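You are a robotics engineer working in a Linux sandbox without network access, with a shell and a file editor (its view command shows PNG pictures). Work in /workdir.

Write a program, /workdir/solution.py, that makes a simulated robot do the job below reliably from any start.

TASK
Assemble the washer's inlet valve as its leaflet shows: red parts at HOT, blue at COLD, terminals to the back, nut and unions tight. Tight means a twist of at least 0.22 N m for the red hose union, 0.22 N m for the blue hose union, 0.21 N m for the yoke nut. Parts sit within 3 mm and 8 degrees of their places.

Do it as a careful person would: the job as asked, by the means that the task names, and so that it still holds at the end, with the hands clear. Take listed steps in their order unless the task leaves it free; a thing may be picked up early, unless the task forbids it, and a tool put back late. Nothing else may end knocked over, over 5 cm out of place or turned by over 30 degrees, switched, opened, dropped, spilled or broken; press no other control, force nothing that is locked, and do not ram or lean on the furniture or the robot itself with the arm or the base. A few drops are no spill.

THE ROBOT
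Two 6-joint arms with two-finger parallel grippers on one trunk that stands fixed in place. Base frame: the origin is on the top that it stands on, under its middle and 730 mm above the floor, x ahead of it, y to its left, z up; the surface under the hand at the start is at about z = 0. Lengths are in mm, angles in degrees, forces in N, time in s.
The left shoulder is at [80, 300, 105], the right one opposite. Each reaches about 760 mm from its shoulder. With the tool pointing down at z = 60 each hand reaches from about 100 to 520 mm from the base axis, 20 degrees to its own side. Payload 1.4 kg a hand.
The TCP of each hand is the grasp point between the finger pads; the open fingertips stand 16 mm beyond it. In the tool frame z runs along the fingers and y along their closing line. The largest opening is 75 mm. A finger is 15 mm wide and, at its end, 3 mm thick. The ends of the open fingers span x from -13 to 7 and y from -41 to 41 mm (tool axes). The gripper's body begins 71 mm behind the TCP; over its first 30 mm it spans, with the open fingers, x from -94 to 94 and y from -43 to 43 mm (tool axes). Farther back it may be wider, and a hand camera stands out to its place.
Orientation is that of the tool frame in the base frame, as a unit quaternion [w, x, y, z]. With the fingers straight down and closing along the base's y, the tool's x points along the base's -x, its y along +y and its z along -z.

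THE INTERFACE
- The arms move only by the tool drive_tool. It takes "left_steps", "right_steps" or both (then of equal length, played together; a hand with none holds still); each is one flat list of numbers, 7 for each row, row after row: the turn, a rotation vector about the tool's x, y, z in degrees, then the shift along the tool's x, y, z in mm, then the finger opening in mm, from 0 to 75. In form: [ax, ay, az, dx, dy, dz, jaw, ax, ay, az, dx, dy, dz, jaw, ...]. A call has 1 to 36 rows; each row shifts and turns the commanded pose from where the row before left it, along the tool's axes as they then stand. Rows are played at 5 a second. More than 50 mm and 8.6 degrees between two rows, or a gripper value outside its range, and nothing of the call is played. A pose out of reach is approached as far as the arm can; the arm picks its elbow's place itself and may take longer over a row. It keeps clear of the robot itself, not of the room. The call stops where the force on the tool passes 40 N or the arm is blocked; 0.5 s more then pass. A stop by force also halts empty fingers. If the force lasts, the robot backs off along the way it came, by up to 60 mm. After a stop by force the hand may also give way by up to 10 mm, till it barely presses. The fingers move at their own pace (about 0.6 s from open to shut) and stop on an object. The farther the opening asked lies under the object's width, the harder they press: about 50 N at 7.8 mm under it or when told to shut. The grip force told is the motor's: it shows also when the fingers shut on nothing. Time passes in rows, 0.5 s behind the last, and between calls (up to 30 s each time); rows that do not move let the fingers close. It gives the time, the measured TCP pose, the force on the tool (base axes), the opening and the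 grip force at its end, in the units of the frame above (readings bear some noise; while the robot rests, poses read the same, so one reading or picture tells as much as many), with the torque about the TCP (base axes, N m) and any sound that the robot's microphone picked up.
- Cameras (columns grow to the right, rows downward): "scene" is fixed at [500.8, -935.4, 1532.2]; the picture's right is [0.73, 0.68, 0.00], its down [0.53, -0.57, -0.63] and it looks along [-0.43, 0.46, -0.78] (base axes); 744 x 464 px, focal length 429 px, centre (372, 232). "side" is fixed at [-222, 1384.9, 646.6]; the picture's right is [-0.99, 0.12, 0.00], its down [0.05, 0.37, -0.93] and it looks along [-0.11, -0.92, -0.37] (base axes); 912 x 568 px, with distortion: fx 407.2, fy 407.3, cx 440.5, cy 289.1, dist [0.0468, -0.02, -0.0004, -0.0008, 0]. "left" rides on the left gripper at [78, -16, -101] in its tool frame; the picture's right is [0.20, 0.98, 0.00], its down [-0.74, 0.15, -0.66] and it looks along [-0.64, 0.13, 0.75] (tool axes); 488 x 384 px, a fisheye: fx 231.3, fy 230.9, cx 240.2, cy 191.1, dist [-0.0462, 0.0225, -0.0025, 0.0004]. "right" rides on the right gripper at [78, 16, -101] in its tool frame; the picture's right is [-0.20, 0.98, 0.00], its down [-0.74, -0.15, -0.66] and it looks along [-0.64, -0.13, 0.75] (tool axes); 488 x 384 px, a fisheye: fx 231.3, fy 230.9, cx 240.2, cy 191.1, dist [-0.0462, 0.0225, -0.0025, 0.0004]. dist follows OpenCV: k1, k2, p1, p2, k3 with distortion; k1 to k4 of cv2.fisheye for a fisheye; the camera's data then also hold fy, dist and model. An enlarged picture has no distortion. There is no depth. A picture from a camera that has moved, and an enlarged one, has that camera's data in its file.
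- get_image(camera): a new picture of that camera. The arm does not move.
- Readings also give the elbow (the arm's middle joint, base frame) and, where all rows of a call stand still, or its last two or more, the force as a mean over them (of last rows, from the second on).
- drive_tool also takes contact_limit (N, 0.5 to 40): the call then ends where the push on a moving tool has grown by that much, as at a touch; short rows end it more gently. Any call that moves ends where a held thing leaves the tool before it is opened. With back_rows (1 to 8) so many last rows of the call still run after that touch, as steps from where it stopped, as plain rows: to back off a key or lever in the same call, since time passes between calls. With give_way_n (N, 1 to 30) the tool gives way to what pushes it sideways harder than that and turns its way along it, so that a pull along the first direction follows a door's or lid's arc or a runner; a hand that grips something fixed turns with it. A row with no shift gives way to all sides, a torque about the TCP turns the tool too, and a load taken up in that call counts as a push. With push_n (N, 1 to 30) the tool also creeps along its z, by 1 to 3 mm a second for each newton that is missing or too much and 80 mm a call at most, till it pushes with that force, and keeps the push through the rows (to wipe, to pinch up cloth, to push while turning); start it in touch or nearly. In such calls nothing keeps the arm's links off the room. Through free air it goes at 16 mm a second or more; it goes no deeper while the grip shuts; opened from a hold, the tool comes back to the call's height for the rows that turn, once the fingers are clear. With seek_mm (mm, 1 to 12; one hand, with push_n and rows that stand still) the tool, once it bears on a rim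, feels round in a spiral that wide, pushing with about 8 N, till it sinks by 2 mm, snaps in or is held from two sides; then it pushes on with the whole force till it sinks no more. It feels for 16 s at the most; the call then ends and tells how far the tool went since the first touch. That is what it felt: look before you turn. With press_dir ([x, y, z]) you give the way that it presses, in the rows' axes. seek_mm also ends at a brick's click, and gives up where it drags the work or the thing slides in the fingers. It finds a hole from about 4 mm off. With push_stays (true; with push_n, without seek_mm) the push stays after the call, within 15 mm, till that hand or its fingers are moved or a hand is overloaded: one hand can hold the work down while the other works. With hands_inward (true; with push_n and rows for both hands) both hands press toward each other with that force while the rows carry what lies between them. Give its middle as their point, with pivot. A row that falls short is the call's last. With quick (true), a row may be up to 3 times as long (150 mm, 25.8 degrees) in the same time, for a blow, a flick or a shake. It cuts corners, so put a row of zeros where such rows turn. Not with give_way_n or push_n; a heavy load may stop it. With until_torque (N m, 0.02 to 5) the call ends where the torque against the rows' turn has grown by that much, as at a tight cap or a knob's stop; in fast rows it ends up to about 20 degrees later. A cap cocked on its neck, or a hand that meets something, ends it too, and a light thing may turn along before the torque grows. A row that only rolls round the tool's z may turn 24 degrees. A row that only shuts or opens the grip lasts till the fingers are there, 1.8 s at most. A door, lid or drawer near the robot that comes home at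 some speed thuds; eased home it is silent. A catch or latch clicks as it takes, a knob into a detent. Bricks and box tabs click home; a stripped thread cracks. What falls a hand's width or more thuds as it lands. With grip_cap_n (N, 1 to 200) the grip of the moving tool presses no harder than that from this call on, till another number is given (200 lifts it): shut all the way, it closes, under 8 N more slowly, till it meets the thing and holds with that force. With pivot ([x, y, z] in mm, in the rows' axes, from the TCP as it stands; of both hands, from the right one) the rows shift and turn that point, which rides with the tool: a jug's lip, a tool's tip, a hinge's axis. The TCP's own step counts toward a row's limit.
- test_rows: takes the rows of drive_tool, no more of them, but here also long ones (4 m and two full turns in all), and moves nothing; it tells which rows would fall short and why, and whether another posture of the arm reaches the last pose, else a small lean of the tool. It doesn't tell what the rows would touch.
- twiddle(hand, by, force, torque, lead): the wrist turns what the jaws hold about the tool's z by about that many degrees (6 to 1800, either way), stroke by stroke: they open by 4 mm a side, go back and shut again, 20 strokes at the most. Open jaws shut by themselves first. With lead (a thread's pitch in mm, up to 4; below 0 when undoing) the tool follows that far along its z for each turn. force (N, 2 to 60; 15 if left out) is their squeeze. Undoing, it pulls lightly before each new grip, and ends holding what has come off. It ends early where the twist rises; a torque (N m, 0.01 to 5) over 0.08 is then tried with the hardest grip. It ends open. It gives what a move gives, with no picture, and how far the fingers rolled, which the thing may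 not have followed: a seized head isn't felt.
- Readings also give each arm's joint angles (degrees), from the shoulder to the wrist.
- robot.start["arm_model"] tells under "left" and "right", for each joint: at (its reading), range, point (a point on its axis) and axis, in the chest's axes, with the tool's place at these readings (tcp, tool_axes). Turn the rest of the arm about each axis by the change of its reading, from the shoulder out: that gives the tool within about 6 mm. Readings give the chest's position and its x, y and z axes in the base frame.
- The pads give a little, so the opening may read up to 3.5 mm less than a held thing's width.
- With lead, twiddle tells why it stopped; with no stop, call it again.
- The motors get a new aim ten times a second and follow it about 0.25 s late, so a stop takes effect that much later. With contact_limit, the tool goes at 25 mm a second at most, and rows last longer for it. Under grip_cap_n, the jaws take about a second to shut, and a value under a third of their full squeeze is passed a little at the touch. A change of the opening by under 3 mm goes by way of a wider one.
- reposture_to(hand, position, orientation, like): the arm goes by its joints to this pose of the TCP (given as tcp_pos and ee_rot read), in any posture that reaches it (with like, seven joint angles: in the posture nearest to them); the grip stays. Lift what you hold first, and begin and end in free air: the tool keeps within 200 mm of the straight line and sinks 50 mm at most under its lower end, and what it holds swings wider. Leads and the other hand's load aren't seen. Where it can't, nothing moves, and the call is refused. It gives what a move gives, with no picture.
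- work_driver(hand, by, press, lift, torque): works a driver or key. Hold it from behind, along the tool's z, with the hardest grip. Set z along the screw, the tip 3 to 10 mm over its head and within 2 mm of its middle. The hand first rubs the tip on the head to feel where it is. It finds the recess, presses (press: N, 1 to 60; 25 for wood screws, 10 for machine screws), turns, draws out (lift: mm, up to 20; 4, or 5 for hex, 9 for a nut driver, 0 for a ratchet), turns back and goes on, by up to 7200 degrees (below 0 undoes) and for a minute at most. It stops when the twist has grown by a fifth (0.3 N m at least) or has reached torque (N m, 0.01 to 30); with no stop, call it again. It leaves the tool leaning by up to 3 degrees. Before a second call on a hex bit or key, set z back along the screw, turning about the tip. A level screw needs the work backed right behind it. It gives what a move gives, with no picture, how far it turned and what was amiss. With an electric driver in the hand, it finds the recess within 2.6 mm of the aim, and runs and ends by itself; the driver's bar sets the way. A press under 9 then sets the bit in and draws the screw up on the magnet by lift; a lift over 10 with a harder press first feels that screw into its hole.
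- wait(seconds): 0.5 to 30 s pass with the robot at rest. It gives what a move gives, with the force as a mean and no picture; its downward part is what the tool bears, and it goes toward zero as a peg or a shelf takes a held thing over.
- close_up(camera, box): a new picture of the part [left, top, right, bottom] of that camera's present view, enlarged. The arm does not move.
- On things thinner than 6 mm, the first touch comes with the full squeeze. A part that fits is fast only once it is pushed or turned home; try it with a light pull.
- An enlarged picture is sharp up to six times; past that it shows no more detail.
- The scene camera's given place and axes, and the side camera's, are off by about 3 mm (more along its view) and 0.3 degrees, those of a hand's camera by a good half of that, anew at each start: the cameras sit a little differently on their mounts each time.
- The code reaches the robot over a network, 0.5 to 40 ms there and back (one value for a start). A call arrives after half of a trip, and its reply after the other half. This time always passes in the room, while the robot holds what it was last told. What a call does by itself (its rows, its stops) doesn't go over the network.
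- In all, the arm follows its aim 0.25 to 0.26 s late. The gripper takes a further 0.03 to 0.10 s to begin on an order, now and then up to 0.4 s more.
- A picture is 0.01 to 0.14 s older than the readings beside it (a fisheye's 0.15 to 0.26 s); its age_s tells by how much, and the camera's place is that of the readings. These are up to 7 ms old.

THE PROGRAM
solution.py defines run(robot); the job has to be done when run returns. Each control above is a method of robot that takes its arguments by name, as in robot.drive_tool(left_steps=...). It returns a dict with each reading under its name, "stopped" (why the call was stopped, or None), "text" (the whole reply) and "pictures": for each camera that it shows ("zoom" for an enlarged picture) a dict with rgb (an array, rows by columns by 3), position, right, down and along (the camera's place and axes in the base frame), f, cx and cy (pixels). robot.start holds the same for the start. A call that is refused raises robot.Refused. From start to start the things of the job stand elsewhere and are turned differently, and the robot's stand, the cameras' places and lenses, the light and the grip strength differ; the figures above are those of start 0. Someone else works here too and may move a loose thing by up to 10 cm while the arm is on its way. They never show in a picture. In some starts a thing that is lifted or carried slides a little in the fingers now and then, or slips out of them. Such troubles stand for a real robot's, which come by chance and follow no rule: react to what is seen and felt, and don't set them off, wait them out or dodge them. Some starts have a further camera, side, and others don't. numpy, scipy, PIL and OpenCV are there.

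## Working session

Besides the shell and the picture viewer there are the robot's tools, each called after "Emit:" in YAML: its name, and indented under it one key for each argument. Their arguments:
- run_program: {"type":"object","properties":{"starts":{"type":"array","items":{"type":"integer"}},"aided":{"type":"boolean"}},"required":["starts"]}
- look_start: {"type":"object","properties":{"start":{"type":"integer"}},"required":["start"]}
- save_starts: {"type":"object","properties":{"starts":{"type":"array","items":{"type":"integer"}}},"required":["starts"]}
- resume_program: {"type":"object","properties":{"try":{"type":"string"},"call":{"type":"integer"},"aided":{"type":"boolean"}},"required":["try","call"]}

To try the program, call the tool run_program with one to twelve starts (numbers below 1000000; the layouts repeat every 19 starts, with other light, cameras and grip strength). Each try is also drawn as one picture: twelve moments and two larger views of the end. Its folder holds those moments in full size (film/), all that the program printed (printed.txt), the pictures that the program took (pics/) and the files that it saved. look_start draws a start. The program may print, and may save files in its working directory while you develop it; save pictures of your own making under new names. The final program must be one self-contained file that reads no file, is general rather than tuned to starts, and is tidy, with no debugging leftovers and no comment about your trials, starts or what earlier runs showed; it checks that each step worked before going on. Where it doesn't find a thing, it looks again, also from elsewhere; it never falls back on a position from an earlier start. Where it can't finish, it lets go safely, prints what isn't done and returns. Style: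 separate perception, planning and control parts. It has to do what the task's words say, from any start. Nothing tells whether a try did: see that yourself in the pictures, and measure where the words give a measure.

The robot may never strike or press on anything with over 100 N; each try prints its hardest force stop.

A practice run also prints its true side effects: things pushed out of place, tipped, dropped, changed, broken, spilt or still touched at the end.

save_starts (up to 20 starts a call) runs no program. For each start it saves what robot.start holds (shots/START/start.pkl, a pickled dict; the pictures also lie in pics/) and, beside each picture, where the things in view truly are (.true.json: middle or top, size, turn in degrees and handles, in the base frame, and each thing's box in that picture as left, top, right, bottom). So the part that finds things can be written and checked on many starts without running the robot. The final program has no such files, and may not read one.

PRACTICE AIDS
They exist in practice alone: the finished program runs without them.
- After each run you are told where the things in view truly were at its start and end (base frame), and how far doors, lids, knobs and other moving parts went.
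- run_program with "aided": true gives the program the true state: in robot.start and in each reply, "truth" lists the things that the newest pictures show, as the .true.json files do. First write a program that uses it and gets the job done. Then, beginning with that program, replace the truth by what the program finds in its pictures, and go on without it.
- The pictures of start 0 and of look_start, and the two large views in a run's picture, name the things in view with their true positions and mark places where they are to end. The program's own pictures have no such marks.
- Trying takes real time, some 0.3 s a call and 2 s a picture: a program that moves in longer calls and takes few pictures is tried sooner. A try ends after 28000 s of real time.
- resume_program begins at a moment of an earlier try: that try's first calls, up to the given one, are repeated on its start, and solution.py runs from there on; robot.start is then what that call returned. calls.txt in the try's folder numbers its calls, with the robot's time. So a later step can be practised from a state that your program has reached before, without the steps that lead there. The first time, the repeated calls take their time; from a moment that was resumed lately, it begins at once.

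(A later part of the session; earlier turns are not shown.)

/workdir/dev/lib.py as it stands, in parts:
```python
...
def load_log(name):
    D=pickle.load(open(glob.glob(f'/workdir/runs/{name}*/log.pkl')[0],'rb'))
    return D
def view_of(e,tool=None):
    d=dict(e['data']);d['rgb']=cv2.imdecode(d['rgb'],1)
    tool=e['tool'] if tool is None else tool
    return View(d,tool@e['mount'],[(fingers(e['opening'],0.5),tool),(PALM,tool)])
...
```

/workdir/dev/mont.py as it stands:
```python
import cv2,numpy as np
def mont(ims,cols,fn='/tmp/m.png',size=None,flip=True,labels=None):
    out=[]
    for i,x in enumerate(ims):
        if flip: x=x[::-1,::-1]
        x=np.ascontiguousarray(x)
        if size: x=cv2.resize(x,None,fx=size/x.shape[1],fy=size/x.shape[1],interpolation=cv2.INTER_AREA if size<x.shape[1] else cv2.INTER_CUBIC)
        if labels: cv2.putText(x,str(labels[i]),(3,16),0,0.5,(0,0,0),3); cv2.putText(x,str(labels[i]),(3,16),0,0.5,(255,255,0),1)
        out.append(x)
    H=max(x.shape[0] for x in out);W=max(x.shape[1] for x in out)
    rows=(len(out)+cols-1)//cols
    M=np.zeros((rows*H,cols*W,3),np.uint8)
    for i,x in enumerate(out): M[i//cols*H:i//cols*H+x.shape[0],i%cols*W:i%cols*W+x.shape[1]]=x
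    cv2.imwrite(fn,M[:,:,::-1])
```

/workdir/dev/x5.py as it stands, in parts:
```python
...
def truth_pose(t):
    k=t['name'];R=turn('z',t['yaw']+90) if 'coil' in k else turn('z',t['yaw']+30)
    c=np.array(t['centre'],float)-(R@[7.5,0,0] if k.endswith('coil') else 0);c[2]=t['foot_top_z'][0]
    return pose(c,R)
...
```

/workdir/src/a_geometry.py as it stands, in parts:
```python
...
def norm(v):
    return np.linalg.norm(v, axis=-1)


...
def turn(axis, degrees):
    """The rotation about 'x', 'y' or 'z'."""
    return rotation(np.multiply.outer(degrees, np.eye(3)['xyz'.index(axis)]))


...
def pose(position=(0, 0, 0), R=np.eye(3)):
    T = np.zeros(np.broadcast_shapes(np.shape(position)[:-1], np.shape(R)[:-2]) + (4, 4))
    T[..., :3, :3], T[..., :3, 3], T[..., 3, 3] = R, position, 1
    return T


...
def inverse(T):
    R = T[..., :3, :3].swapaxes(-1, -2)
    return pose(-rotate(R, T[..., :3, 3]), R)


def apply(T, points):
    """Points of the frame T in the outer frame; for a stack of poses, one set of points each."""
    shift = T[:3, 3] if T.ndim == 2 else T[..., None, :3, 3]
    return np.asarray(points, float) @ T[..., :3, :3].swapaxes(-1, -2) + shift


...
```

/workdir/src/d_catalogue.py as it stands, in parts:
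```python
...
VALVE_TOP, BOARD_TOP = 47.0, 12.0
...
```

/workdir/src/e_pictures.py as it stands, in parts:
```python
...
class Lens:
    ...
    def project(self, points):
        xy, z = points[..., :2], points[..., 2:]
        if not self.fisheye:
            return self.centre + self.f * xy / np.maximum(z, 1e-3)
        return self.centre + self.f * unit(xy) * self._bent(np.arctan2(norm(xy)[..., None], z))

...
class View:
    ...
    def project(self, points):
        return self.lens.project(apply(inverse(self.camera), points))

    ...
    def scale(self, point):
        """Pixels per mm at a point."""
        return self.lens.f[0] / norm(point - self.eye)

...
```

Emit:
run_program:
  starts: [0,1,2,3,6,7,8,9,10,11,12,13]
  aided: true

```text
start 0: the program ran to its end; ended at 106 s after 103 calls; force stops 0; side effects: none; picture: runs/022_start0/film.png
truly, at the start (base frame, mm): diaphragm middle [455.0, 284.0, 20.0], turned -36.0 degrees; plunger middle [325.0, 370.0, 26.0], turned 4.0 degrees; plunger guide middle [389.0, 226.0, 35.0], turned 58.0 degrees; red coil middle [423.0, -367.0, 29.0], turned 56.0 degrees; strainer middle [501.0, 231.0, 28.0], turned -145.0 degrees; hose washer middle [289.0, 210.0, 22.0], turned -90.0 degrees; diaphragm middle [204.0, -210.0, 14.0], turned 95.0 degrees; plunger middle [219.0, -300.0, 26.0], turned -147.0 degrees; plunger guide middle [503.0, -315.0, 35.0], turned -152.0 degrees; blue coil middle [401.0, 397.0, 29.0], turned 174.0 degrees; strainer middle [300.0, -319.0, 28.0], turned -165.0 degrees; hose washer middle [289.0, -170.0, 22.0], turned -90.0 degrees; coil yoke middle [279.0, 95.0, 22.0], turned -90.0 degrees; red hose union middle [409.0, -291.0, 35.0], turned -130.0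 degrees; blue hose union middle [195.0, 231.0, 28.0], turned 125.0 degrees; yoke nut middle [275.0, -17.0, 21.0], turned -105.0 degrees
truly, at the end (base frame, mm): diaphragm middle [455.0, 284.0, 20.0], turned -36.0 degrees; plunger middle [325.0, 370.0, 26.0], turned 4.0 degrees; plunger guide middle [389.0, 226.0, 35.0], turned 58.0 degrees; red coil middle [423.0, -367.0, 29.0], turned 56.0 degrees; strainer middle [501.0, 231.0, 28.0], turned -145.0 degrees; hose washer middle [289.0, 210.0, 22.0], turned -90.0 degrees; diaphragm middle [204.0, -210.0, 14.0], turned 95.0 degrees; plunger guide middle [503.0, -315.0, 35.0], turned -152.0 degrees; blue coil middle [401.0, 397.0, 29.0], turned 174.0 degrees; strainer middle [300.0, -319.0, 28.0], turned -165.0 degrees; coil yoke middle [279.0, 95.0, 22.0], turned -90.0 degrees; red hose union middle [409.0, -291.0, 35.0], turned -130.0 degrees; blue hose union middle [195.0, 231.0, 28.0], turned 125.0 degrees; yoke nut middle [275.0, -17.0, 21.0], turned -105.0 degrees; valve body middle [422.0, 20.0, 60.0], turned -90.0 degrees; inlet valve leaflet middle [647.0, 20.0, 133.0], turned -90.0 degrees

start 1: the program ran to its end; ended at 93 s after 93 calls; force stops 0; side effects: none; picture: runs/022_start1/film.png
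truly, at the start (base frame, mm): diaphragm middle [287.0, 49.0, 20.0], turned -128.0 degrees; plunger middle [293.0, 351.0, 26.0], turned -92.0 degrees; plunger guide middle [536.0, 514.0, 35.0], turned -179.0 degrees; red coil middle [566.0, -268.0, 23.0], turned 170.0 degrees; strainer middle [450.0, 397.0, 28.0], turned -19.0 degrees; hose washer middle [289.0, 310.0, 22.0], turned -90.0 degrees; diaphragm middle [465.0, -274.0, 20.0], turned -36.0 degrees; plunger guide middle [328.0, -236.0, 35.0], turned 107.0 degrees; blue coil middle [359.0, 333.0, 29.0], turned -117.0 degrees; strainer middle [204.0, -113.0, 16.0], turned -177.0 degrees; hose washer middle [289.0, -70.0, 22.0], turned -90.0 degrees; coil yoke middle [279.0, 195.0, 22.0], turned -90.0 degrees; red hose union middle [389.0, -214.0, 35.0], turned 124.0 degrees; blue hose union middle [312.0, 432.0, 35.0], turned -26.0 degrees; yoke nut middle [215.0, 38.0, 21.0], turned -76.0 degrees; valve body middle [422.0, 120.0, 60.0], turned -90.0 degrees
truly, at the end (base frame, mm): diaphragm middle [287.0, 49.0, 20.0], turned -128.0 degrees; plunger middle [293.0, 351.0, 26.0], turned -92.0 degrees; plunger guide middle [536.0, 514.0, 35.0], turned -179.0 degrees; red coil middle [566.0, -268.0, 23.0], turned 170.0 degrees; strainer middle [450.0, 397.0, 28.0], turned -19.0 degrees; hose washer middle [289.0, 310.0, 22.0], turned -90.0 degrees; diaphragm middle [465.0, -274.0, 20.0], turned -36.0 degrees; plunger middle [191.0, -11.0, 14.0], turned 31.0 degrees; plunger guide middle [328.0, -236.0, 35.0], turned 107.0 degrees; blue coil middle [359.0, 333.0, 29.0], turned -117.0 degrees; strainer middle [204.0, -113.0, 16.0], turned -177.0 degrees; hose washer middle [289.0, -70.0, 22.0], turned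 -90.0 degrees; coil yoke middle [279.0, 195.0, 22.0], turned -90.0 degrees; red hose union middle [389.0, -214.0, 35.0], turned 124.0 degrees; blue hose union middle [312.0, 432.0, 35.0], turned -26.0 degrees; yoke nut middle [215.0, 38.0, 21.0], turned -76.0 degrees

start 2: the program ran to its end; ended at 87 s after 102 calls; force stops 0; side effects: none; picture: runs/022_start2/film.png
truly, at the start (base frame, mm): diaphragm middle [501.0, 227.0, 20.0], turned -56.0 degrees; plunger middle [441.0, 174.0, 26.0], turned 0.0 degrees; plunger guide middle [222.0, 223.0, 35.0], turned -136.0 degrees; red coil middle [185.0, 11.0, 17.0], turned -123.0 degrees; strainer middle [250.0, 349.0, 28.0], turned -170.0 degrees; hose washer middle [289.0, 210.0, 22.0], turned -90.0 degrees; diaphragm middle [377.0, -372.0, 20.0], turned -69.0 degrees; plunger middle [519.0, -195.0, 26.0], turned 110.0 degrees; plunger guide middle [294.0, -359.0, 35.0], turned -114.0 degrees; blue coil middle [469.0, 357.0, 29.0], turned -80.0 degrees; strainer middle [271.0, -122.0, 28.0], turned -62.0 degrees; hose washer middle [289.0, -170.0, 22.0], turned -90.0 degrees; coil yoke middle [279.0, 95.0, 22.0], turned -90.0 degrees; red hose union middle [235.0, -236.0, 35.0], turned -109.0 degrees; blue hose union middle [311.0, 264.0, 35.0], turned 127.0 degrees; yoke nut middle [204.0, -130.0, 13.0], turned 58.0 degrees
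truly, at the end (base frame, mm): diaphragm middle [501.0, 227.0, 20.0], turned -56.0 degrees; plunger middle [441.0, 174.0, 26.0], turned 0.0 degrees; plunger guide middle [222.0, 223.0, 35.0], turned -136.0 degrees; red coil middle [185.0, 11.0, 17.0], turned -123.0 degrees; strainer middle [250.0, 349.0, 28.0], turned -170.0 degrees; hose washer middle [289.0, 210.0, 22.0], turned -90.0 degrees; diaphragm middle [377.0, -372.0, 20.0], turned -69.0 degrees; plunger middle [519.0, -195.0, 26.0], turned 110.0 degrees; plunger guide middle [294.0, -359.0, 35.0], turned -114.0 degrees; blue coil middle [469.0, 357.0, 29.0], turned -80.0 degrees; strainer middle [271.0, -122.0, 28.0], turned -62.0 degrees; hose washer middle [289.0, -170.0, 22.0], turned -90.0 degrees; coil yoke middle [279.0, 95.0, 22.0], turned -90.0 degrees; red hose union middle [235.0, -236.0, 35.0], turned -109.0 degrees; blue hose union middle [311.0, 264.0, 35.0], turned 127.0 degrees; yoke nut middle [204.0, -130.0, 13.0], turned 58.0 degrees

start 3: the program ran to its end; ended at 86 s after 94 calls; force stops 0; side effects: none; picture: runs/022_start3/film.png
truly, at the start (base frame, mm): diaphragm middle [520.0, 190.0, 20.0], turned -179.0 degrees; plunger middle [333.0, 254.0, 26.0], turned -38.0 degrees; plunger guide middle [175.0, 30.0, 13.0], turned -116.0 degrees; red coil middle [348.0, -261.0, 29.0], turned -90.0 degrees; strainer middle [497.0, 270.0, 28.0], turned 7.0 degrees; hose washer middle [289.0, 110.0, 22.0], turned -90.0 degrees; diaphragm middle [479.0, -476.0, 20.0], turned -22.0 degrees; plunger middle [399.0, -427.0, 26.0], turned 53.0 degrees; plunger guide middle [566.0, -380.0, 23.0], turned -11.0 degrees; blue coil middle [188.0, 213.0, 22.0],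 turned -157.0 degrees; strainer middle [292.0, -390.0, 28.0], turned -73.0 degrees; hose washer middle [289.0, -270.0, 22.0], turned -90.0 degrees; coil yoke middle [279.0, -5.0, 22.0], turned -90.0 degrees; red hose union middle [263.0, -447.0, 35.0], turned 141.0 degrees; blue hose union middle [195.0, 126.0, 28.0], turned 56.0 degrees; yoke nut middle [239.0, -137.0, 21.0], turned 177.0 degrees
truly, at the end (base frame, mm): diaphragm middle [520.0, 190.0, 20.0], turned -179.0 degrees; plunger middle [333.0, 254.0, 26.0], turned -38.0 degrees; plunger guide middle [175.0, 30.0, 13.0], turned -116.0 degrees; red coil middle [348.0, -261.0, 29.0], turned -90.0 degrees; strainer middle [497.0, 270.0, 28.0], turned 7.0 degrees; hose washer middle [289.0, 110.0, 22.0], turned -90.0 degrees; diaphragm middle [479.0, -476.0, 20.0], turned -22.0 degrees; plunger middle [399.0, -427.0, 26.0], turned 53.0 degrees; plunger guide middle [566.0, -380.0, 23.0], turned -11.0 degrees; blue coil middle [188.0, 213.0, 22.0], turned -157.0 degrees; strainer middle [292.0, -390.0, 28.0], turned -73.0 degrees; hose washer middle [289.0, -270.0, 22.0], turned -90.0 degrees; coil yoke middle [279.0, -5.0, 22.0], turned -90.0 degrees; red hose union middle [263.0, -447.0, 35.0], turned 141.0 degrees; blue hose union middle [195.0, 126.0, 28.0], turned 56.0 degrees; yoke nut middle [239.0, -137.0, 21.0], turned 177.0 degrees

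start 6: the program ran to its end; ended at 87 s after 94 calls; force stops 0; side effects: none; picture: runs/022_start6/film.png
truly, at the start (base frame, mm): diaphragm middle [205.0, 246.0, 14.0], turned 64.0 degrees; plunger middle [441.0, 331.0, 26.0], turned 127.0 degrees; plunger guide middle [451.0, 261.0, 35.0], turned -179.0 degrees; red coil middle [247.0, -336.0, 29.0], turned 169.0 degrees; strainer middle [350.0, 174.0, 28.0], turned 21.0 degrees; hose washer middle [289.0, 110.0, 22.0], turned -90.0 degrees; diaphragm middle [377.0, -310.0, 20.0], turned -88.0 degrees; plunger middle [236.0, -214.0, 26.0], turned -145.0 degrees; plunger guide middle [577.0, -337.0, 23.0], turned 26.0 degrees; blue coil middle [559.0, 250.0, 26.0], turned 63.0 degrees; strainer middle [218.0, -143.0, 28.0], turned 98.0 degrees; hose washer middle [289.0, -270.0, 22.0], turned -90.0 degrees; coil yoke middle [279.0, -5.0, 22.0], turned -90.0 degrees; red hose union middle [351.0, -399.0, 35.0], turned 172.0 degrees; blue hose union middle [192.0, 128.0, 23.0], turned -130.0 degrees; yoke nut middle [277.0, -185.0, 21.0], turned 91.0 degrees
truly, at the end (base frame, mm): diaphragm middle [205.0, 246.0, 14.0], turned 64.0 degrees; plunger middle [441.0, 331.0, 26.0], turned 127.0 degrees; plunger guide middle [451.0, 261.0, 35.0], turned -179.0 degrees; red coil middle [247.0, -336.0, 29.0], turned 169.0 degrees; strainer middle [350.0, 174.0, 28.0], turned 21.0 degrees; hose washer middle [289.0, 110.0, 22.0], turned -90.0 degrees; diaphragm middle [377.0, -310.0, 20.0], turned -88.0 degrees; plunger guide middle [577.0, -337.0, 23.0], turned 26.0 degrees; blue coil middle [559.0, 250.0, 26.0], turned 63.0 degrees; strainer middle [218.0, -143.0, 28.0], turned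 98.0 degrees; hose washer middle [289.0, -270.0, 22.0], turned -90.0 degrees; coil yoke middle [279.0, -5.0, 22.0], turned -90.0 degrees; red hose union middle [351.0, -399.0, 35.0], turned 172.0 degrees; blue hose union middle [192.0, 128.0, 23.0], turned -130.0 degrees; yoke nut middle [277.0, -185.0, 21.0], turned 91.0 degrees; dryer ball middle [282.0, -711.0, 26.0], turned -176.0 degrees

start 7: the program ran to its end; ended at 93 s after 95 calls; force stops 0; side effects: none; picture: runs/022_start7/film.png
truly, at the start (base frame, mm): diaphragm middle [492.0, 388.0, 20.0], turned 32.0 degrees; plunger middle [335.0, 374.0, 26.0], turned 54.0 degrees; plunger guide middle [169.0, 201.0, 13.0], turned -103.0 degrees; red coil middle [511.0, -341.0, 29.0], turned -62.0 degrees; strainer middle [561.0, 256.0, 16.0], turned 17.0 degrees; hose washer middle [289.0, 210.0, 22.0], turned -90.0 degrees; diaphragm middle [386.0, -134.0, 20.0], turned 7.0 degrees; plunger middle [257.0, -195.0, 26.0], turned -179.0 degrees; plunger guide middle [435.0, -370.0, 35.0], turned 57.0 degrees; blue coil middle [297.0, -62.0, 29.0], turned -9.0 degrees; strainer middle [241.0, -129.0, 28.0], turned -145.0 degrees; hose washer middle [289.0, -170.0, 22.0], turned -90.0 degrees; coil yoke middle [279.0, 95.0, 22.0], turned -90.0 degrees; red hose union middle [339.0, -273.0, 35.0], turned -12.0 degrees; blue hose union middle [134.0, 347.0, 15.0], turned -48.0 degrees; yoke nut middle [193.0, -73.0, 9.0], turned -111.0 degrees
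truly, at the end (base frame, mm): diaphragm middle [492.0, 388.0, 20.0], turned 32.0 degrees; plunger middle [335.0, 374.0, 26.0], turned 54.0 degrees; plunger guide middle [169.0, 201.0, 13.0], turned -103.0 degrees; red coil middle [511.0, -341.0, 29.0], turned -62.0 degrees; strainer middle [561.0, 256.0, 16.0], turned 17.0 degrees; hose washer middle [289.0, 210.0, 22.0], turned -90.0 degrees; diaphragm middle [386.0, -134.0, 20.0], turned 7.0 degrees; plunger middle [257.0, -195.0, 26.0], turned -179.0 degrees; plunger guide middle [435.0, -370.0, 35.0], turned 57.0 degrees; blue coil middle [297.0, -62.0, 29.0], turned -9.0 degrees; strainer middle [241.0, -129.0, 28.0], turned -145.0 degrees; hose washer middle [289.0, -170.0, 22.0], turned -90.0 degrees; coil yoke middle [279.0, 95.0, 22.0], turned -90.0 degrees; red hose union middle [339.0, -273.0, 35.0], turned -12.0 degrees; blue hose union middle [134.0, 347.0, 15.0], turned -48.0 degrees; yoke nut middle [193.0, -73.0, 9.0], turned -111.0 degrees

start 8: the program ran to its end; ended at 96 s after 98 calls; force stops 0; side effects: none; picture: runs/022_start8/film.png
truly, at the start (base frame, mm): diaphragm middle [231.0, 232.0, 20.0], turned 20.0 degrees; plunger middle [424.0, 328.0, 26.0], turned 61.0 degrees; plunger guide middle [426.0, 393.0, 35.0], turned -24.0 degrees; red coil middle [400.0, -315.0, 29.0], turned -104.0 degrees; strainer middle [234.0, 325.0, 28.0], turned -31.0 degrees; hose washer middle [289.0, 210.0, 22.0], turned -90.0 degrees; diaphragm middle [409.0, -128.0, 20.0], turned 103.0 degrees; plunger middle [315.0, -115.0, 26.0], turned -43.0 degrees; plunger guide middle [533.0, -235.0, 35.0], turned -97.0 degrees; blue coil middle [181.0, 60.0, 20.0], turned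 126.0 degrees; strainer middle [224.0, -280.0, 28.0], turned 134.0 degrees; hose washer middle [289.0, -170.0, 22.0], turned -90.0 degrees; coil yoke middle [279.0, 95.0, 22.0], turned -90.0 degrees; red hose union middle [296.0, -333.0, 35.0], turned 86.0 degrees; blue hose union middle [390.0, 269.0, 35.0], turned -15.0 degrees; valve body middle [422.0, 20.0, 60.0], turned -90.0 degrees
truly, at the end (base frame, mm): diaphragm middle [231.0, 232.0, 20.0], turned 20.0 degrees; plunger middle [424.0, 328.0, 26.0], turned 61.0 degrees; plunger guide middle [426.0, 393.0, 35.0], turned -24.0 degrees; red coil middle [400.0, -315.0, 29.0], turned -104.0 degrees; strainer middle [234.0, 325.0, 28.0], turned -31.0 degrees; hose washer middle [289.0, 210.0, 22.0], turned -90.0 degrees; diaphragm middle [409.0, -128.0, 20.0], turned 103.0 degrees; plunger middle [315.0, -115.0, 26.0], turned -43.0 degrees; plunger guide middle [533.0, -235.0, 35.0], turned -97.0 degrees; blue coil middle [181.0, 60.0, 20.0], turned 126.0 degrees; strainer middle [224.0, -280.0, 28.0], turned 134.0 degrees; hose washer middle [289.0, -170.0, 22.0], turned -90.0 degrees; coil yoke middle [279.0, 95.0, 22.0], turned -90.0 degrees; red hose union middle [296.0, -333.0, 35.0], turned 86.0 degrees; blue hose union middle [390.0, 269.0, 35.0], turned -15.0 degrees; yoke nut middle [201.0, -167.0, 14.0], turned -86.0 degrees

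start 9: the program ran to its end; ended at 90 s after 95 calls; force stops 0; side effects: none; picture: runs/022_start9/film.png
truly, at the start (base frame, mm): diaphragm middle [438.0, 274.0, 20.0], turned 12.0 degrees; plunger middle [428.0, 183.0, 26.0], turned -5.0 degrees; plunger guide middle [595.0, 300.0, 13.0], turned 113.0 degrees; red coil middle [191.0, 44.0, 23.0], turned 127.0 degrees; strainer middle [400.0, 164.0, 28.0], turned -169.0 degrees; hose washer middle [289.0, 210.0, 22.0], turned -90.0 degrees; diaphragm middle [335.0, -205.0, 20.0], turned -84.0 degrees; plunger middle [249.0, -300.0, 26.0], turned -118.0 degrees; plunger guide middle [572.0, -228.0, 23.0], turned 137.0 degrees; blue coil middle [253.0, 366.0, 29.0], turned -91.0 degrees; strainer middle [428.0, -306.0, 28.0], turned 144.0 degrees; hose washer middle [289.0, -170.0, 22.0], turned -90.0 degrees; coil yoke middle [279.0, 95.0, 22.0], turned -90.0 degrees; red hose union middle [355.0, -338.0, 35.0], turned 10.0 degrees; blue hose union middle [194.0, 233.0, 28.0], turned -42.0 degrees; yoke nut middle [198.0, -106.0, 9.0], turned 121.0 degrees
truly, at the end (base frame, mm): diaphragm middle [438.0, 274.0, 20.0], turned 12.0 degrees; plunger middle [428.0, 183.0, 26.0], turned -5.0 degrees; plunger guide middle [595.0, 300.0, 13.0], turned 113.0 degrees; red coil middle [191.0, 44.0, 23.0], turned 127.0 degrees; strainer middle [400.0, 164.0, 28.0], turned -169.0 degrees; hose washer middle [289.0, 210.0, 22.0], turned -90.0 degrees; diaphragm middle [335.0, -205.0, 20.0], turned -84.0 degrees; plunger middle [249.0, -300.0, 26.0], turned -118.0 degrees; plunger guide middle [572.0, -228.0, 23.0], turned 137.0 degrees; blue coil middle [253.0, 366.0, 29.0], turned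 -91.0 degrees; strainer middle [428.0, -306.0, 28.0], turned 144.0 degrees; hose washer middle [289.0, -170.0, 22.0], turned -90.0 degrees; coil yoke middle [279.0, 95.0, 22.0], turned -90.0 degrees; red hose union middle [355.0, -338.0, 35.0], turned 10.0 degrees; blue hose union middle [194.0, 233.0, 28.0], turned -42.0 degrees; yoke nut middle [198.0, -106.0, 9.0], turned 121.0 degrees

start 10: the program ran to its end; ended at 94 s after 96 calls; force stops 0; side effects: none; picture: runs/022_start10/film.png
truly, at the start (base frame, mm): diaphragm middle [517.0, 352.0, 11.0], turned -39.0 degrees; plunger middle [286.0, 262.0, 26.0], turned -26.0 degrees; plunger guide middle [140.0, 154.0, 23.0], turned -137.0 degrees; red coil middle [266.0, -349.0, 29.0], turned -90.0 degrees; strainer middle [236.0, 278.0, 28.0], turned 158.0 degrees; diaphragm middle [282.0, -187.0, 20.0], turned 159.0 degrees; plunger middle [463.0, -198.0, 26.0], turned 134.0 degrees; plunger guide middle [208.0, -278.0, 35.0], turned 23.0 degrees; blue coil middle [406.0, 300.0, 29.0], turned -63.0 degrees; strainer middle [476.0, -164.0, 28.0], turned -52.0 degrees; hose washer middle [239.0, -220.0, 22.0], turned -90.0 degrees; coil yoke middle [229.0, 45.0, 22.0], turned -90.0 degrees; red hose union middle [329.0, -385.0, 35.0], turned -176.0 degrees; blue hose union middle [412.0, 198.0, 35.0], turned 36.0 degrees; yoke nut middle [209.0, -160.0, 21.0], turned 106.0 degrees; valve body middle [372.0, -30.0, 60.0], turned -90.0 degrees
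truly, at the end (base frame, mm): diaphragm middle [517.0, 352.0, 11.0], turned -39.0 degrees; plunger middle [286.0, 262.0, 26.0], turned -26.0 degrees; plunger guide middle [140.0, 154.0, 23.0], turned -137.0 degrees; red coil middle [266.0, -349.0, 29.0], turned -90.0 degrees; strainer middle [236.0, 278.0, 28.0], turned 158.0 degrees; diaphragm middle [282.0, -187.0, 20.0], turned 159.0 degrees; plunger middle [463.0, -198.0, 26.0], turned 134.0 degrees; plunger guide middle [208.0, -278.0, 35.0], turned 23.0 degrees; blue coil middle [406.0, 300.0, 29.0], turned -63.0 degrees; strainer middle [476.0, -164.0, 28.0], turned -52.0 degrees; hose washer middle [239.0, -220.0, 22.0], turned -90.0 degrees; coil yoke middle [229.0, 45.0, 22.0], turned -90.0 degrees; red hose union middle [329.0, -385.0, 35.0], turned -176.0 degrees; blue hose union middle [412.0, 198.0, 35.0], turned 36.0 degrees; yoke nut middle [209.0, -160.0, 21.0], turned 106.0 degrees; dryer ball middle [232.0, -661.0, 26.0], turned -176.0 degrees

start 11: the program ran to its end; ended at 95 s after 102 calls; force stops 0; side effects: none; picture: runs/022_start11/film.png
truly, at the start (base frame, mm): diaphragm middle [566.0, 356.0, 11.0], turned 37.0 degrees; plunger middle [239.0, 364.0, 26.0], turned 73.0 degrees; plunger guide middle [344.0, 293.0, 35.0], turned -94.0 degrees; red coil middle [341.0, -330.0, 29.0], turned 46.0 degrees; strainer middle [506.0, 191.0, 28.0], turned -23.0 degrees; hose washer middle [289.0, 210.0, 22.0], turned -90.0 degrees; diaphragm middle [232.0, -331.0, 20.0], turned 23.0 degrees; plunger guide middle [528.0, -231.0, 35.0], turned 144.0 degrees; blue coil middle [415.0, 197.0, 29.0], turned -95.0 degrees; strainer middle [396.0, -157.0, 28.0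], turned 73.0 degrees; hose washer middle [289.0, -170.0, 22.0], turned -90.0 degrees; coil yoke middle [279.0, 95.0, 22.0], turned -90.0 degrees; red hose union middle [441.0, -260.0, 35.0], turned -111.0 degrees; blue hose union middle [365.0, 384.0, 35.0], turned -150.0 degrees; yoke nut middle [287.0, -4.0, 21.0], turned -78.0 degrees; valve body middle [422.0, 20.0, 60.0], turned -90.0 degrees
truly, at the end (base frame, mm): diaphragm middle [566.0, 356.0, 11.0], turned 37.0 degrees; plunger middle [239.0, 364.0, 26.0], turned 73.0 degrees; plunger guide middle [344.0, 293.0, 35.0], turned -94.0 degrees; red coil middle [341.0, -330.0, 29.0], turned 46.0 degrees; strainer middle [506.0, 191.0, 28.0], turned -23.0 degrees; hose washer middle [289.0, 210.0, 22.0], turned -90.0 degrees; diaphragm middle [232.0, -331.0, 20.0], turned 23.0 degrees; plunger middle [229.0, -194.0, 26.0], turned 119.0 degrees; plunger guide middle [528.0, -231.0, 35.0], turned 144.0 degrees; blue coil middle [415.0, 197.0, 29.0], turned -95.0 degrees; strainer middle [396.0, -157.0, 28.0], turned 73.0 degrees; hose washer middle [289.0, -170.0, 22.0], turned -90.0 degrees; coil yoke middle [279.0, 95.0, 22.0], turned -90.0 degrees; red hose union middle [441.0, -260.0, 35.0], turned -111.0 degrees; blue hose union middle [365.0, 384.0, 35.0], turned -150.0 degrees; yoke nut middle [287.0, -4.0, 21.0], turned -78.0 degrees

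start 12: the program ran to its end; ended at 101 s after 102 calls; force stops 0; side effects: none; picture: runs/022_start12/film.png
truly, at the start (base frame, mm): diaphragm middle [330.0, 328.0, 20.0], turned 116.0 degrees; plunger middle [367.0, 183.0, 26.0], turned 169.0 degrees; plunger guide middle [394.0, 364.0, 35.0], turned -109.0 degrees; red coil middle [468.0, -249.0, 29.0], turned -130.0 degrees; strainer middle [484.0, 332.0, 28.0], turned 120.0 degrees; hose washer middle [239.0, 210.0, 22.0], turned -90.0 degrees; diaphragm middle [354.0, -379.0, 20.0], turned 18.0 degrees; plunger middle [368.0, -327.0, 26.0], turned -175.0 degrees; plunger guide middle [229.0, -298.0, 35.0], turned -14.0 degrees; blue coil middle [316.0, 404.0, 29.0], turned 126.0 degrees; strainer middle [231.0, -34.0, 28.0], turned 167.0 degrees; hose washer middle [239.0, -170.0, 22.0], turned -90.0 degrees; coil yoke middle [229.0, 95.0, 22.0], turned -90.0 degrees; red hose union middle [201.0, -235.0, 35.0], turned 10.0 degrees; blue hose union middle [192.0, 356.0, 35.0], turned 28.0 degrees; yoke nut middle [169.0, -32.0, 21.0], turned -35.0 degrees
truly, at the end (base frame, mm): diaphragm middle [330.0, 328.0, 20.0], turned 116.0 degrees; plunger middle [367.0, 183.0, 26.0], turned 169.0 degrees; plunger guide middle [394.0, 364.0, 35.0], turned -109.0 degrees; red coil middle [468.0, -249.0, 29.0], turned -130.0 degrees; strainer middle [484.0, 332.0, 28.0], turned 120.0 degrees; hose washer middle [239.0, 210.0, 22.0], turned -90.0 degrees; diaphragm middle [354.0, -379.0, 20.0], turned 18.0 degrees; plunger middle [368.0, -327.0, 26.0], turned -175.0 degrees; plunger guide middle [229.0, -298.0, 35.0], turned -14.0 degrees; blue coil middle [316.0, 404.0, 29.0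], turned 126.0 degrees; strainer middle [231.0, -34.0, 28.0], turned 167.0 degrees; hose washer middle [239.0, -170.0, 22.0], turned -90.0 degrees; coil yoke middle [229.0, 95.0, 22.0], turned -90.0 degrees; red hose union middle [201.0, -235.0, 35.0], turned 10.0 degrees; blue hose union middle [192.0, 356.0, 35.0], turned 28.0 degrees; yoke nut middle [169.0, -32.0, 21.0], turned -35.0 degrees

start 13: the program ran to its end; ended at 98 s after 100 calls; force stops 0; side effects: none; picture: runs/022_start13/film.png
truly, at the start (base frame, mm): diaphragm middle [506.0, 321.0, 20.0], turned 96.0 degrees; plunger middle [245.0, -50.0, 26.0], turned 96.0 degrees; plunger guide middle [246.0, 267.0, 35.0], turned -129.0 degrees; red coil middle [568.0, -382.0, 23.0], turned 31.0 degrees; strainer middle [501.0, 220.0, 28.0], turned 111.0 degrees; hose washer middle [289.0, 110.0, 22.0], turned -90.0 degrees; diaphragm middle [387.0, -248.0, 20.0], turned 165.0 degrees; plunger middle [356.0, -339.0, 26.0], turned -52.0 degrees; plunger guide middle [300.0, -223.0, 35.0], turned 175.0 degrees; blue coil middle [390.0, 299.0, 29.0], turned -52.0 degrees; strainer middle [459.0, -438.0, 28.0], turned 124.0 degrees; hose washer middle [289.0, -270.0, 22.0], turned -90.0 degrees; coil yoke middle [279.0, -5.0, 22.0], turned -90.0 degrees; red hose union middle [363.0, -443.0, 35.0], turned -112.0 degrees; blue hose union middle [220.0, 176.0, 35.0], turned -18.0 degrees; yoke nut middle [204.0, -234.0, 13.0], turned -91.0 degrees
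truly, at the end (base frame, mm): diaphragm middle [506.0, 321.0, 20.0], turned 96.0 degrees; plunger middle [245.0, -50.0, 26.0], turned 96.0 degrees; plunger guide middle [246.0, 267.0, 35.0], turned -129.0 degrees; red coil middle [568.0, -382.0, 23.0], turned 31.0 degrees; strainer middle [501.0, 220.0, 28.0], turned 111.0 degrees; hose washer middle [289.0, 110.0, 22.0], turned -90.0 degrees; diaphragm middle [387.0, -248.0, 20.0], turned 165.0 degrees; plunger middle [356.0, -339.0, 26.0], turned -52.0 degrees; plunger guide middle [300.0, -223.0, 35.0], turned 175.0 degrees; blue coil middle [390.0, 299.0, 29.0], turned -52.0 degrees; strainer middle [459.0, -438.0, 28.0], turned 124.0 degrees; hose washer middle [289.0, -270.0, 22.0], turned -90.0 degrees; coil yoke middle [279.0, -5.0, 22.0], turned -90.0 degrees; red hose union middle [363.0, -443.0, 35.0], turned -112.0 degrees; blue hose union middle [220.0, 176.0, 35.0], turned -18.0 degrees; yoke nut middle [204.0, -234.0, 13.0], turned -91.0 degrees
```

Emit:
run_program:
  starts: [14,15,17,18]
  aided: true

```text
start 14: the program ran to its end; ended at 79 s after 89 calls; force stops 0; side effects: none; picture: runs/023_start14/film.png
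truly, at the start (base frame, mm): diaphragm middle [236.0, 370.0, 20.0], turned -2.0 degrees; plunger middle [247.0, 284.0, 26.0], turned -22.0 degrees; plunger guide middle [565.0, 341.0, 23.0], turned -62.0 degrees; red coil middle [219.0, 11.0, 29.0], turned 85.0 degrees; strainer middle [473.0, 268.0, 28.0], turned 42.0 degrees; hose washer middle [289.0, 260.0, 22.0], turned -90.0 degrees; diaphragm middle [275.0, -27.0, 20.0], turned 94.0 degrees; plunger middle [402.0, -256.0, 26.0], turned 66.0 degrees; plunger guide middle [515.0, -214.0, 35.0], turned 77.0 degrees; blue coil middle [365.0, 407.0, 29.0], turned 54.0 degrees; strainer middle [498.0, -334.0, 28.0], turned 171.0 degrees; hose washer middle [289.0, -120.0, 22.0], turned -90.0 degrees; coil yoke middle [279.0, 145.0, 22.0], turned -90.0 degrees; red hose union middle [298.0, -175.0, 35.0], turned 39.0 degrees; blue hose union middle [193.0, 279.0, 28.0], turned -17.0 degrees; yoke nut middle [221.0, -74.0, 21.0], turned 85.0 degrees
truly, at the end (base frame, mm): diaphragm middle [236.0, 370.0, 20.0], turned -2.0 degrees; plunger middle [247.0, 284.0, 26.0], turned -22.0 degrees; plunger guide middle [565.0, 341.0, 23.0], turned -62.0 degrees; red coil middle [219.0, 11.0, 29.0], turned 85.0 degrees; strainer middle [473.0, 268.0, 28.0], turned 42.0 degrees; hose washer middle [289.0, 260.0, 22.0], turned -90.0 degrees; diaphragm middle [275.0, -27.0, 20.0], turned 94.0 degrees; plunger middle [402.0, -256.0, 26.0], turned 66.0 degrees; plunger guide middle [515.0, -214.0, 35.0], turned 77.0 degrees; blue coil middle [365.0, 407.0, 29.0], turned 54.0 degrees; strainer middle [498.0, -334.0, 28.0], turned 171.0 degrees; coil yoke middle [279.0, 145.0, 22.0], turned -90.0 degrees; red hose union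 middle [298.0, -175.0, 35.0], turned 39.0 degrees; blue hose union middle [193.0, 279.0, 28.0], turned -17.0 degrees; yoke nut middle [221.0, -74.0, 21.0], turned 85.0 degrees; inlet valve board middle [379.0, 70.0, 12.0], turned -90.0 degrees

start 15: the program ran to its end; ended at 89 s after 93 calls; force stops 0; side effects: none; picture: runs/023_start15/film.png
truly, at the start (base frame, mm): diaphragm middle [204.0, 126.0, 14.0], turned -97.0 degrees; plunger middle [460.0, 434.0, 26.0], turned 77.0 degrees; plunger guide middle [591.0, 304.0, 13.0], turned -81.0 degrees; red coil middle [406.0, -179.0, 29.0], turned 161.0 degrees; strainer middle [176.0, 324.0, 8.0], turned -90.0 degrees; hose washer middle [289.0, 210.0, 22.0], turned -90.0 degrees; diaphragm middle [352.0, -265.0, 20.0], turned -79.0 degrees; plunger middle [349.0, -162.0, 26.0], turned -98.0 degrees; plunger guide middle [241.0, -110.0, 35.0], turned -25.0 degrees; blue coil middle [480.0, 181.0, 29.0], turned 17.0 degrees; strainer middle [306.0, -205.0, 28.0], turned 101.0 degrees; hose washer middle [289.0, -170.0, 22.0], turned -90.0 degrees; coil yoke middle [279.0, 95.0, 22.0], turned -90.0 degrees; red hose union middle [225.0, -253.0, 35.0], turned 45.0 degrees; blue hose union middle [195.0, 262.0, 28.0], turned -163.0 degrees; yoke nut middle [300.0, -17.0, 21.0], turned -81.0 degrees
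truly, at the end (base frame, mm): diaphragm middle [204.0, 126.0, 14.0], turned -97.0 degrees; plunger middle [460.0, 434.0, 26.0], turned 77.0 degrees; plunger guide middle [591.0, 304.0, 13.0], turned -81.0 degrees; red coil middle [406.0, -179.0, 29.0], turned 161.0 degrees; strainer middle [176.0, 324.0, 8.0], turned -90.0 degrees; hose washer middle [289.0, 210.0, 22.0], turned -90.0 degrees; diaphragm middle [352.0, -265.0, 20.0], turned -79.0 degrees; plunger middle [349.0, -162.0, 26.0], turned -98.0 degrees; plunger guide middle [241.0, -110.0, 35.0], turned -25.0 degrees; blue coil middle [480.0, 181.0, 29.0], turned 17.0 degrees; strainer middle [306.0, -205.0, 28.0], turned 101.0 degrees; hose washer middle [289.0, -170.0, 22.0], turned -90.0 degrees; coil yoke middle [279.0, 95.0, 22.0], turned -90.0 degrees; red hose union middle [225.0, -253.0, 35.0], turned 45.0 degrees; blue hose union middle [195.0, 262.0, 28.0], turned -163.0 degrees; yoke nut middle [300.0, -17.0, 21.0], turned -81.0 degrees

start 17: the program ran to its end; ended at 90 s after 95 calls; force stops 0; side effects: none; picture: runs/023_start17/film.png
truly, at the start (base frame, mm): diaphragm middle [512.0, 168.0, 20.0], turned -108.0 degrees; plunger middle [530.0, 117.0, 26.0], turned -143.0 degrees; plunger guide middle [318.0, 216.0, 35.0], turned -21.0 degrees; red coil middle [350.0, -192.0, 29.0], turned -119.0 degrees; strainer middle [553.0, 236.0, 16.0], turned -90.0 degrees; hose washer middle [289.0, 160.0, 22.0], turned -90.0 degrees; diaphragm middle [333.0, -359.0, 20.0], turned -102.0 degrees; plunger middle [528.0, -387.0, 26.0], turned -16.0 degrees; plunger guide middle [227.0, -237.0, 35.0], turned 59.0 degrees; blue coil middle [198.0, -11.0, 26.0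], turned -59.0 degrees; strainer middle [429.0, -302.0, 28.0], turned 38.0 degrees; hose washer middle [289.0, -220.0, 22.0], turned -90.0 degrees; coil yoke middle [279.0, 45.0, 22.0], turned -90.0 degrees; red hose union middle [363.0, -280.0, 35.0], turned -127.0 degrees; blue hose union middle [231.0, 199.0, 35.0], turned 27.0 degrees; valve body middle [422.0, -30.0, 60.0], turned -90.0 degrees
truly, at the end (base frame, mm): diaphragm middle [512.0, 168.0, 20.0], turned -108.0 degrees; plunger middle [530.0, 117.0, 26.0], turned -143.0 degrees; plunger guide middle [318.0, 216.0, 35.0], turned -21.0 degrees; red coil middle [350.0, -192.0, 29.0], turned -119.0 degrees; strainer middle [553.0, 236.0, 16.0], turned -90.0 degrees; hose washer middle [289.0, 160.0, 22.0], turned -90.0 degrees; diaphragm middle [333.0, -359.0, 20.0], turned -102.0 degrees; plunger middle [528.0, -387.0, 26.0], turned -16.0 degrees; plunger guide middle [227.0, -237.0, 35.0], turned 59.0 degrees; blue coil middle [198.0, -11.0, 26.0], turned -59.0 degrees; strainer middle [429.0, -302.0, 28.0], turned 38.0 degrees; hose washer middle [289.0, -220.0, 22.0], turned -90.0 degrees; coil yoke middle [279.0, 45.0, 22.0], turned -90.0 degrees; red hose union middle [363.0, -280.0, 35.0], turned -127.0 degrees; blue hose union middle [231.0, 199.0, 35.0], turned 27.0 degrees; yoke nut middle [184.0, -121.0, 9.0], turned 38.0 degrees

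start 18: the program ran to its end; ended at 82 s after 92 calls; force stops 0; side effects: none; picture: runs/023_start18/film.png
truly, at the start (base frame, mm): diaphragm middle [235.0, 75.0, 20.0], turned 153.0 degrees; plunger middle [432.0, 262.0, 26.0], turned -62.0 degrees; plunger guide middle [406.0, 326.0, 35.0], turned -60.0 degrees; red coil middle [495.0, -400.0, 29.0], turned -72.0 degrees; strainer middle [519.0, 112.0, 28.0], turned -102.0 degrees; hose washer middle [289.0, 110.0, 22.0], turned -90.0 degrees; diaphragm middle [202.0, -357.0, 14.0], turned 78.0 degrees; plunger middle [490.0, -247.0, 26.0], turned 126.0 degrees; plunger guide middle [422.0, -363.0, 35.0], turned 105.0 degrees; blue coil middle [327.0, 299.0, 29.0], turned 175.0 degrees; strainer middle [312.0, -465.0, 28.0], turned -178.0 degrees; hose washer middle [289.0, -270.0, 22.0], turned -90.0 degrees; coil yoke middle [279.0, -5.0, 22.0], turned -90.0 degrees; red hose union middle [392.0, -435.0, 35.0], turned 80.0 degrees; blue hose union middle [335.0, 177.0, 35.0], turned 59.0 degrees; yoke nut middle [285.0, -181.0, 21.0], turned 93.0 degrees
truly, at the end (base frame, mm): diaphragm middle [235.0, 75.0, 20.0], turned 153.0 degrees; plunger middle [432.0, 262.0, 26.0], turned -62.0 degrees; plunger guide middle [406.0, 326.0, 35.0], turned -60.0 degrees; red coil middle [495.0, -400.0, 29.0], turned -72.0 degrees; strainer middle [519.0, 112.0, 28.0], turned -102.0 degrees; hose washer middle [289.0, 110.0, 22.0], turned -90.0 degrees; diaphragm middle [202.0, -357.0, 14.0], turned 78.0 degrees; plunger middle [490.0, -247.0, 26.0], turned 126.0 degrees; plunger guide middle [422.0, -363.0, 35.0], turned 105.0 degrees; blue coil middle [327.0, 299.0, 29.0],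 turned 175.0 degrees; strainer middle [312.0, -465.0, 28.0], turned -178.0 degrees; hose washer middle [289.0, -270.0, 22.0], turned -90.0 degrees; coil yoke middle [279.0, -5.0, 22.0], turned -90.0 degrees; red hose union middle [392.0, -435.0, 35.0], turned 80.0 degrees; blue hose union middle [335.0, 177.0, 35.0], turned 59.0 degrees; yoke nut middle [285.0, -181.0, 21.0], turned 93.0 degrees
```

```bash
cd /workdir; for d in runs/02[123]_start*; do echo $d $(grep -h '^survey' $d/out.txt) $(grep -A1 '^survey' $d/out.txt | tail -1 | cut -c1-40); done; cat dev/u3.py
```

```text
runs/021_start16 survey call 100 t 91.0 real 118 cpu 15 pics 65 18 16
runs/021_start4 survey call 98 t 93.4 real 119 cpu 15 pics 64 16 Traceback (most recent call last):
runs/021_start5 survey call 92 t 86.4 real 112 cpu 18 pics 59 18 16
runs/022_start0 survey call 103 t 106.3 real 174 cpu 14 pics 66 16 16
runs/022_start1 survey call 93 t 93.4 real 170 cpu 18 pics 60 18 16
runs/022_start10 survey call 96 t 94.0 real 161 cpu 14 pics 62 19 16
runs/022_start11 survey call 102 t 95.2 real 168 cpu 15 pics 67 19 16
runs/022_start12 survey call 102 t 101.0 real 175 cpu 15 pics 66 16 16
runs/022_start13 survey call 100 t 97.8 real 166 cpu 14 pics 65 16 16
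runs/022_start2 survey call 102 t 86.6 real 160 cpu 14 pics 67 16 16
runs/022_start3 survey call 94 t 86.3 real 156 cpu 13 pics 61 16 16
runs/022_start6 survey call 94 t 87.0 real 163 cpu 14 pics 61 16 16
runs/022_start7 survey call 95 t 93.0 real 158 cpu 15 pics 62 16 16
runs/022_start8 survey call 98 t 96.2 real 172 cpu 14 pics 63 19 16
runs/022_start9 survey call 95 t 90.2 real 167 cpu 14 pics 62 16 16
runs/023_start14 survey call 89 t 78.7 real 119 cpu 13 pics 58 16 16
runs/023_start15 survey call 93 t 88.8 real 123 cpu 13 pics 61 16 16
runs/023_start17 survey call 95 t 90.2 real 127 cpu 14 pics 61 18 16
runs/023_start18 survey call 92 t 82.2 real 119 cpu 13 pics 60 16 16
from pm import *
D=load_log('011_start5');obs=pickle.load(open('/tmp/obs5.pkl','rb'))
obs=[o for o in obs if o[4]>.4]
print(len(obs),len(D['sightings']))
S=D['sightings']
sides,qs,seen,weights=map(np.array,zip(*S))
def tool(side,q,e):
    wt=weight_torques(q); wt[...,4]*=-1
    F=forward(side,q+e[:6]+e[6:12]*wt)@nudged(np.eye(4),e[12:18])
    B=pose(arm_base(side))
    return nudged(B,e[18:24])@inverse(B)@F
base=np.r_[1,1,1.5,2.5,2.5,2,.01,.1,.15,.5,.5,.01,.7,.7,.7,.3,.3,.3,np.full(6,.001)]
US=np.r_[np.zeros(6),0,0,0,.5,.5,0,np.zeros(12)]
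kinds=sorted({o[1] for o in obs})
def run(spread,useparts,name):
    def res(x,show=False):
        V=pose(x[:3],turn('z',x[3]));E={1:x[4:28],-1:x[28:52]};sc=dict(zip(kinds,x[52:]))
        out=[x[52:]/.03]
        for s in E:
            m=sides==s
            out.append((E[s]-US)/spread)
            off=difference(tool(s,qs[m],E[s])@seen[m],V)
            if show: print('valve rms',s,off.std(0))
            out.append((weights[m]@off[...,None]).ravel())
        r=[]
        for e,k,t,P,score in obs:
            C=tool(e['side'],e['q'],E[e['side']])@e['mount']
            d=apply(C,P[:3,3]*(1+sc[k]))-truth_pose(t)[:3,3]
            ray=unit(apply(C,P[:3,3])-C[:3,3]);al=d@ray
            r.append((d-al*ray)/.7+al*ray/2)
            if show and useparts: pass
        r=np.array(r)
        if show: print('parts rms (sigma units)',np.sqrt((r**2).mean(0)))
        out.append(r.ravel()*(1 if useparts else 1e-3))
        out.append([(x[2]-47)/2,x[3]/20])
        return np.concatenate(out)
    x0=np.r_[372,70,47,0,US,US,np.zeros(len(kinds))]
    r=least_squares(res,x0,loss='soft_l1',f_scale=2)
    print('==',name,'cost',round(r.cost,1),'valve',r.x[:4]);res(r.x,True)
    for a in (r.x[4:28],r.x[28:52]): print(a[:6],a[6:12],a[12:18],a[18:])
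    if useparts: print({k:round(v*100,1) for k,v in zip(kinds,r.x[52:])})
run(base,False,'base, valve only')
run(base,True,'base')
s=base.copy();s[:6]=3;s[6:12]=[.01,.5,.5,1,1,.01]
run(s,False,'wide joints, valve only')
run(s,True,'wide joints')
s[18:]=[3,3,3,.5,.5,.01]
run(s,True,'wide + base')
```

```bash
cd /workdir/dev && cat > data.py <<'E'
from lib import *
RUNS=sorted(glob.glob('/workdir/runs/02[123]_start*'),key=lambda d:int(d.split('start')[1]))
def logs():
    for d in RUNS: yield int(d.split('start')[1]),pickle.load(open(d+'/log.pkl','rb'))['log']
def world(e):
    vx,vy=e['valve'][:2,3];c=[372+50*round((vx-369)/50),20+50*round((vy-20)/50)]
    return e['valve']@inverse(pose([c[0]-3.,c[1],VALVE_TOP]))
def kname(n): return n.replace('red ','').replace('blue ','')
def tpose(t):
    k=t['name'];R=turn('z',t['yaw']+90) if 'coil' in k else turn('z',t['yaw']+30)
    c=np.array(t['centre'],float)-(R@[7.5,0,0] if k.endswith('coil') else 0);c[2]=t['foot_top_z'][0]
    return pose(c,R)
def zooms():
    return [(s,i,e) for s,L in logs() for i,e in enumerate(L) if e['tag']=='zoom']
E
cat > v1.py <<'E'
from data import *
Z=zooms();ims=[];lab=[]
for k in sys.argv[1].split(','):
    c=[(norm((e['tool']@e['mount'])[:3,3]-apply(world(e),e['thing']['centre'])),s,i,e) for s,i,e in Z if kname(e['thing']['name']).endswith(k) and e['thing']['tilt']<3]
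    c.sort(key=lambda x:x[0])
    for d,s,i,e in c[:int(sys.argv[2])]:
        v=view_of(e);P=apply(world(e),e['thing']['centre']);u=v.project(P);r=int(v.scale(P)*float(sys.argv[3]))
        ims.append(cv2.getRectSubPix(v.rgb,(2*r,2*r),tuple(map(float,u))));lab.append(f'{s}:{i} d{d:.0f}')
mont(ims,int(sys.argv[2]),size=320,labels=lab)
E
export OMP_NUM_THREADS=1 OPENBLAS_NUM_THREADS=1; python3 v1.py strainer,union,plunger,guide 6 30
```

```text
(no output)
```

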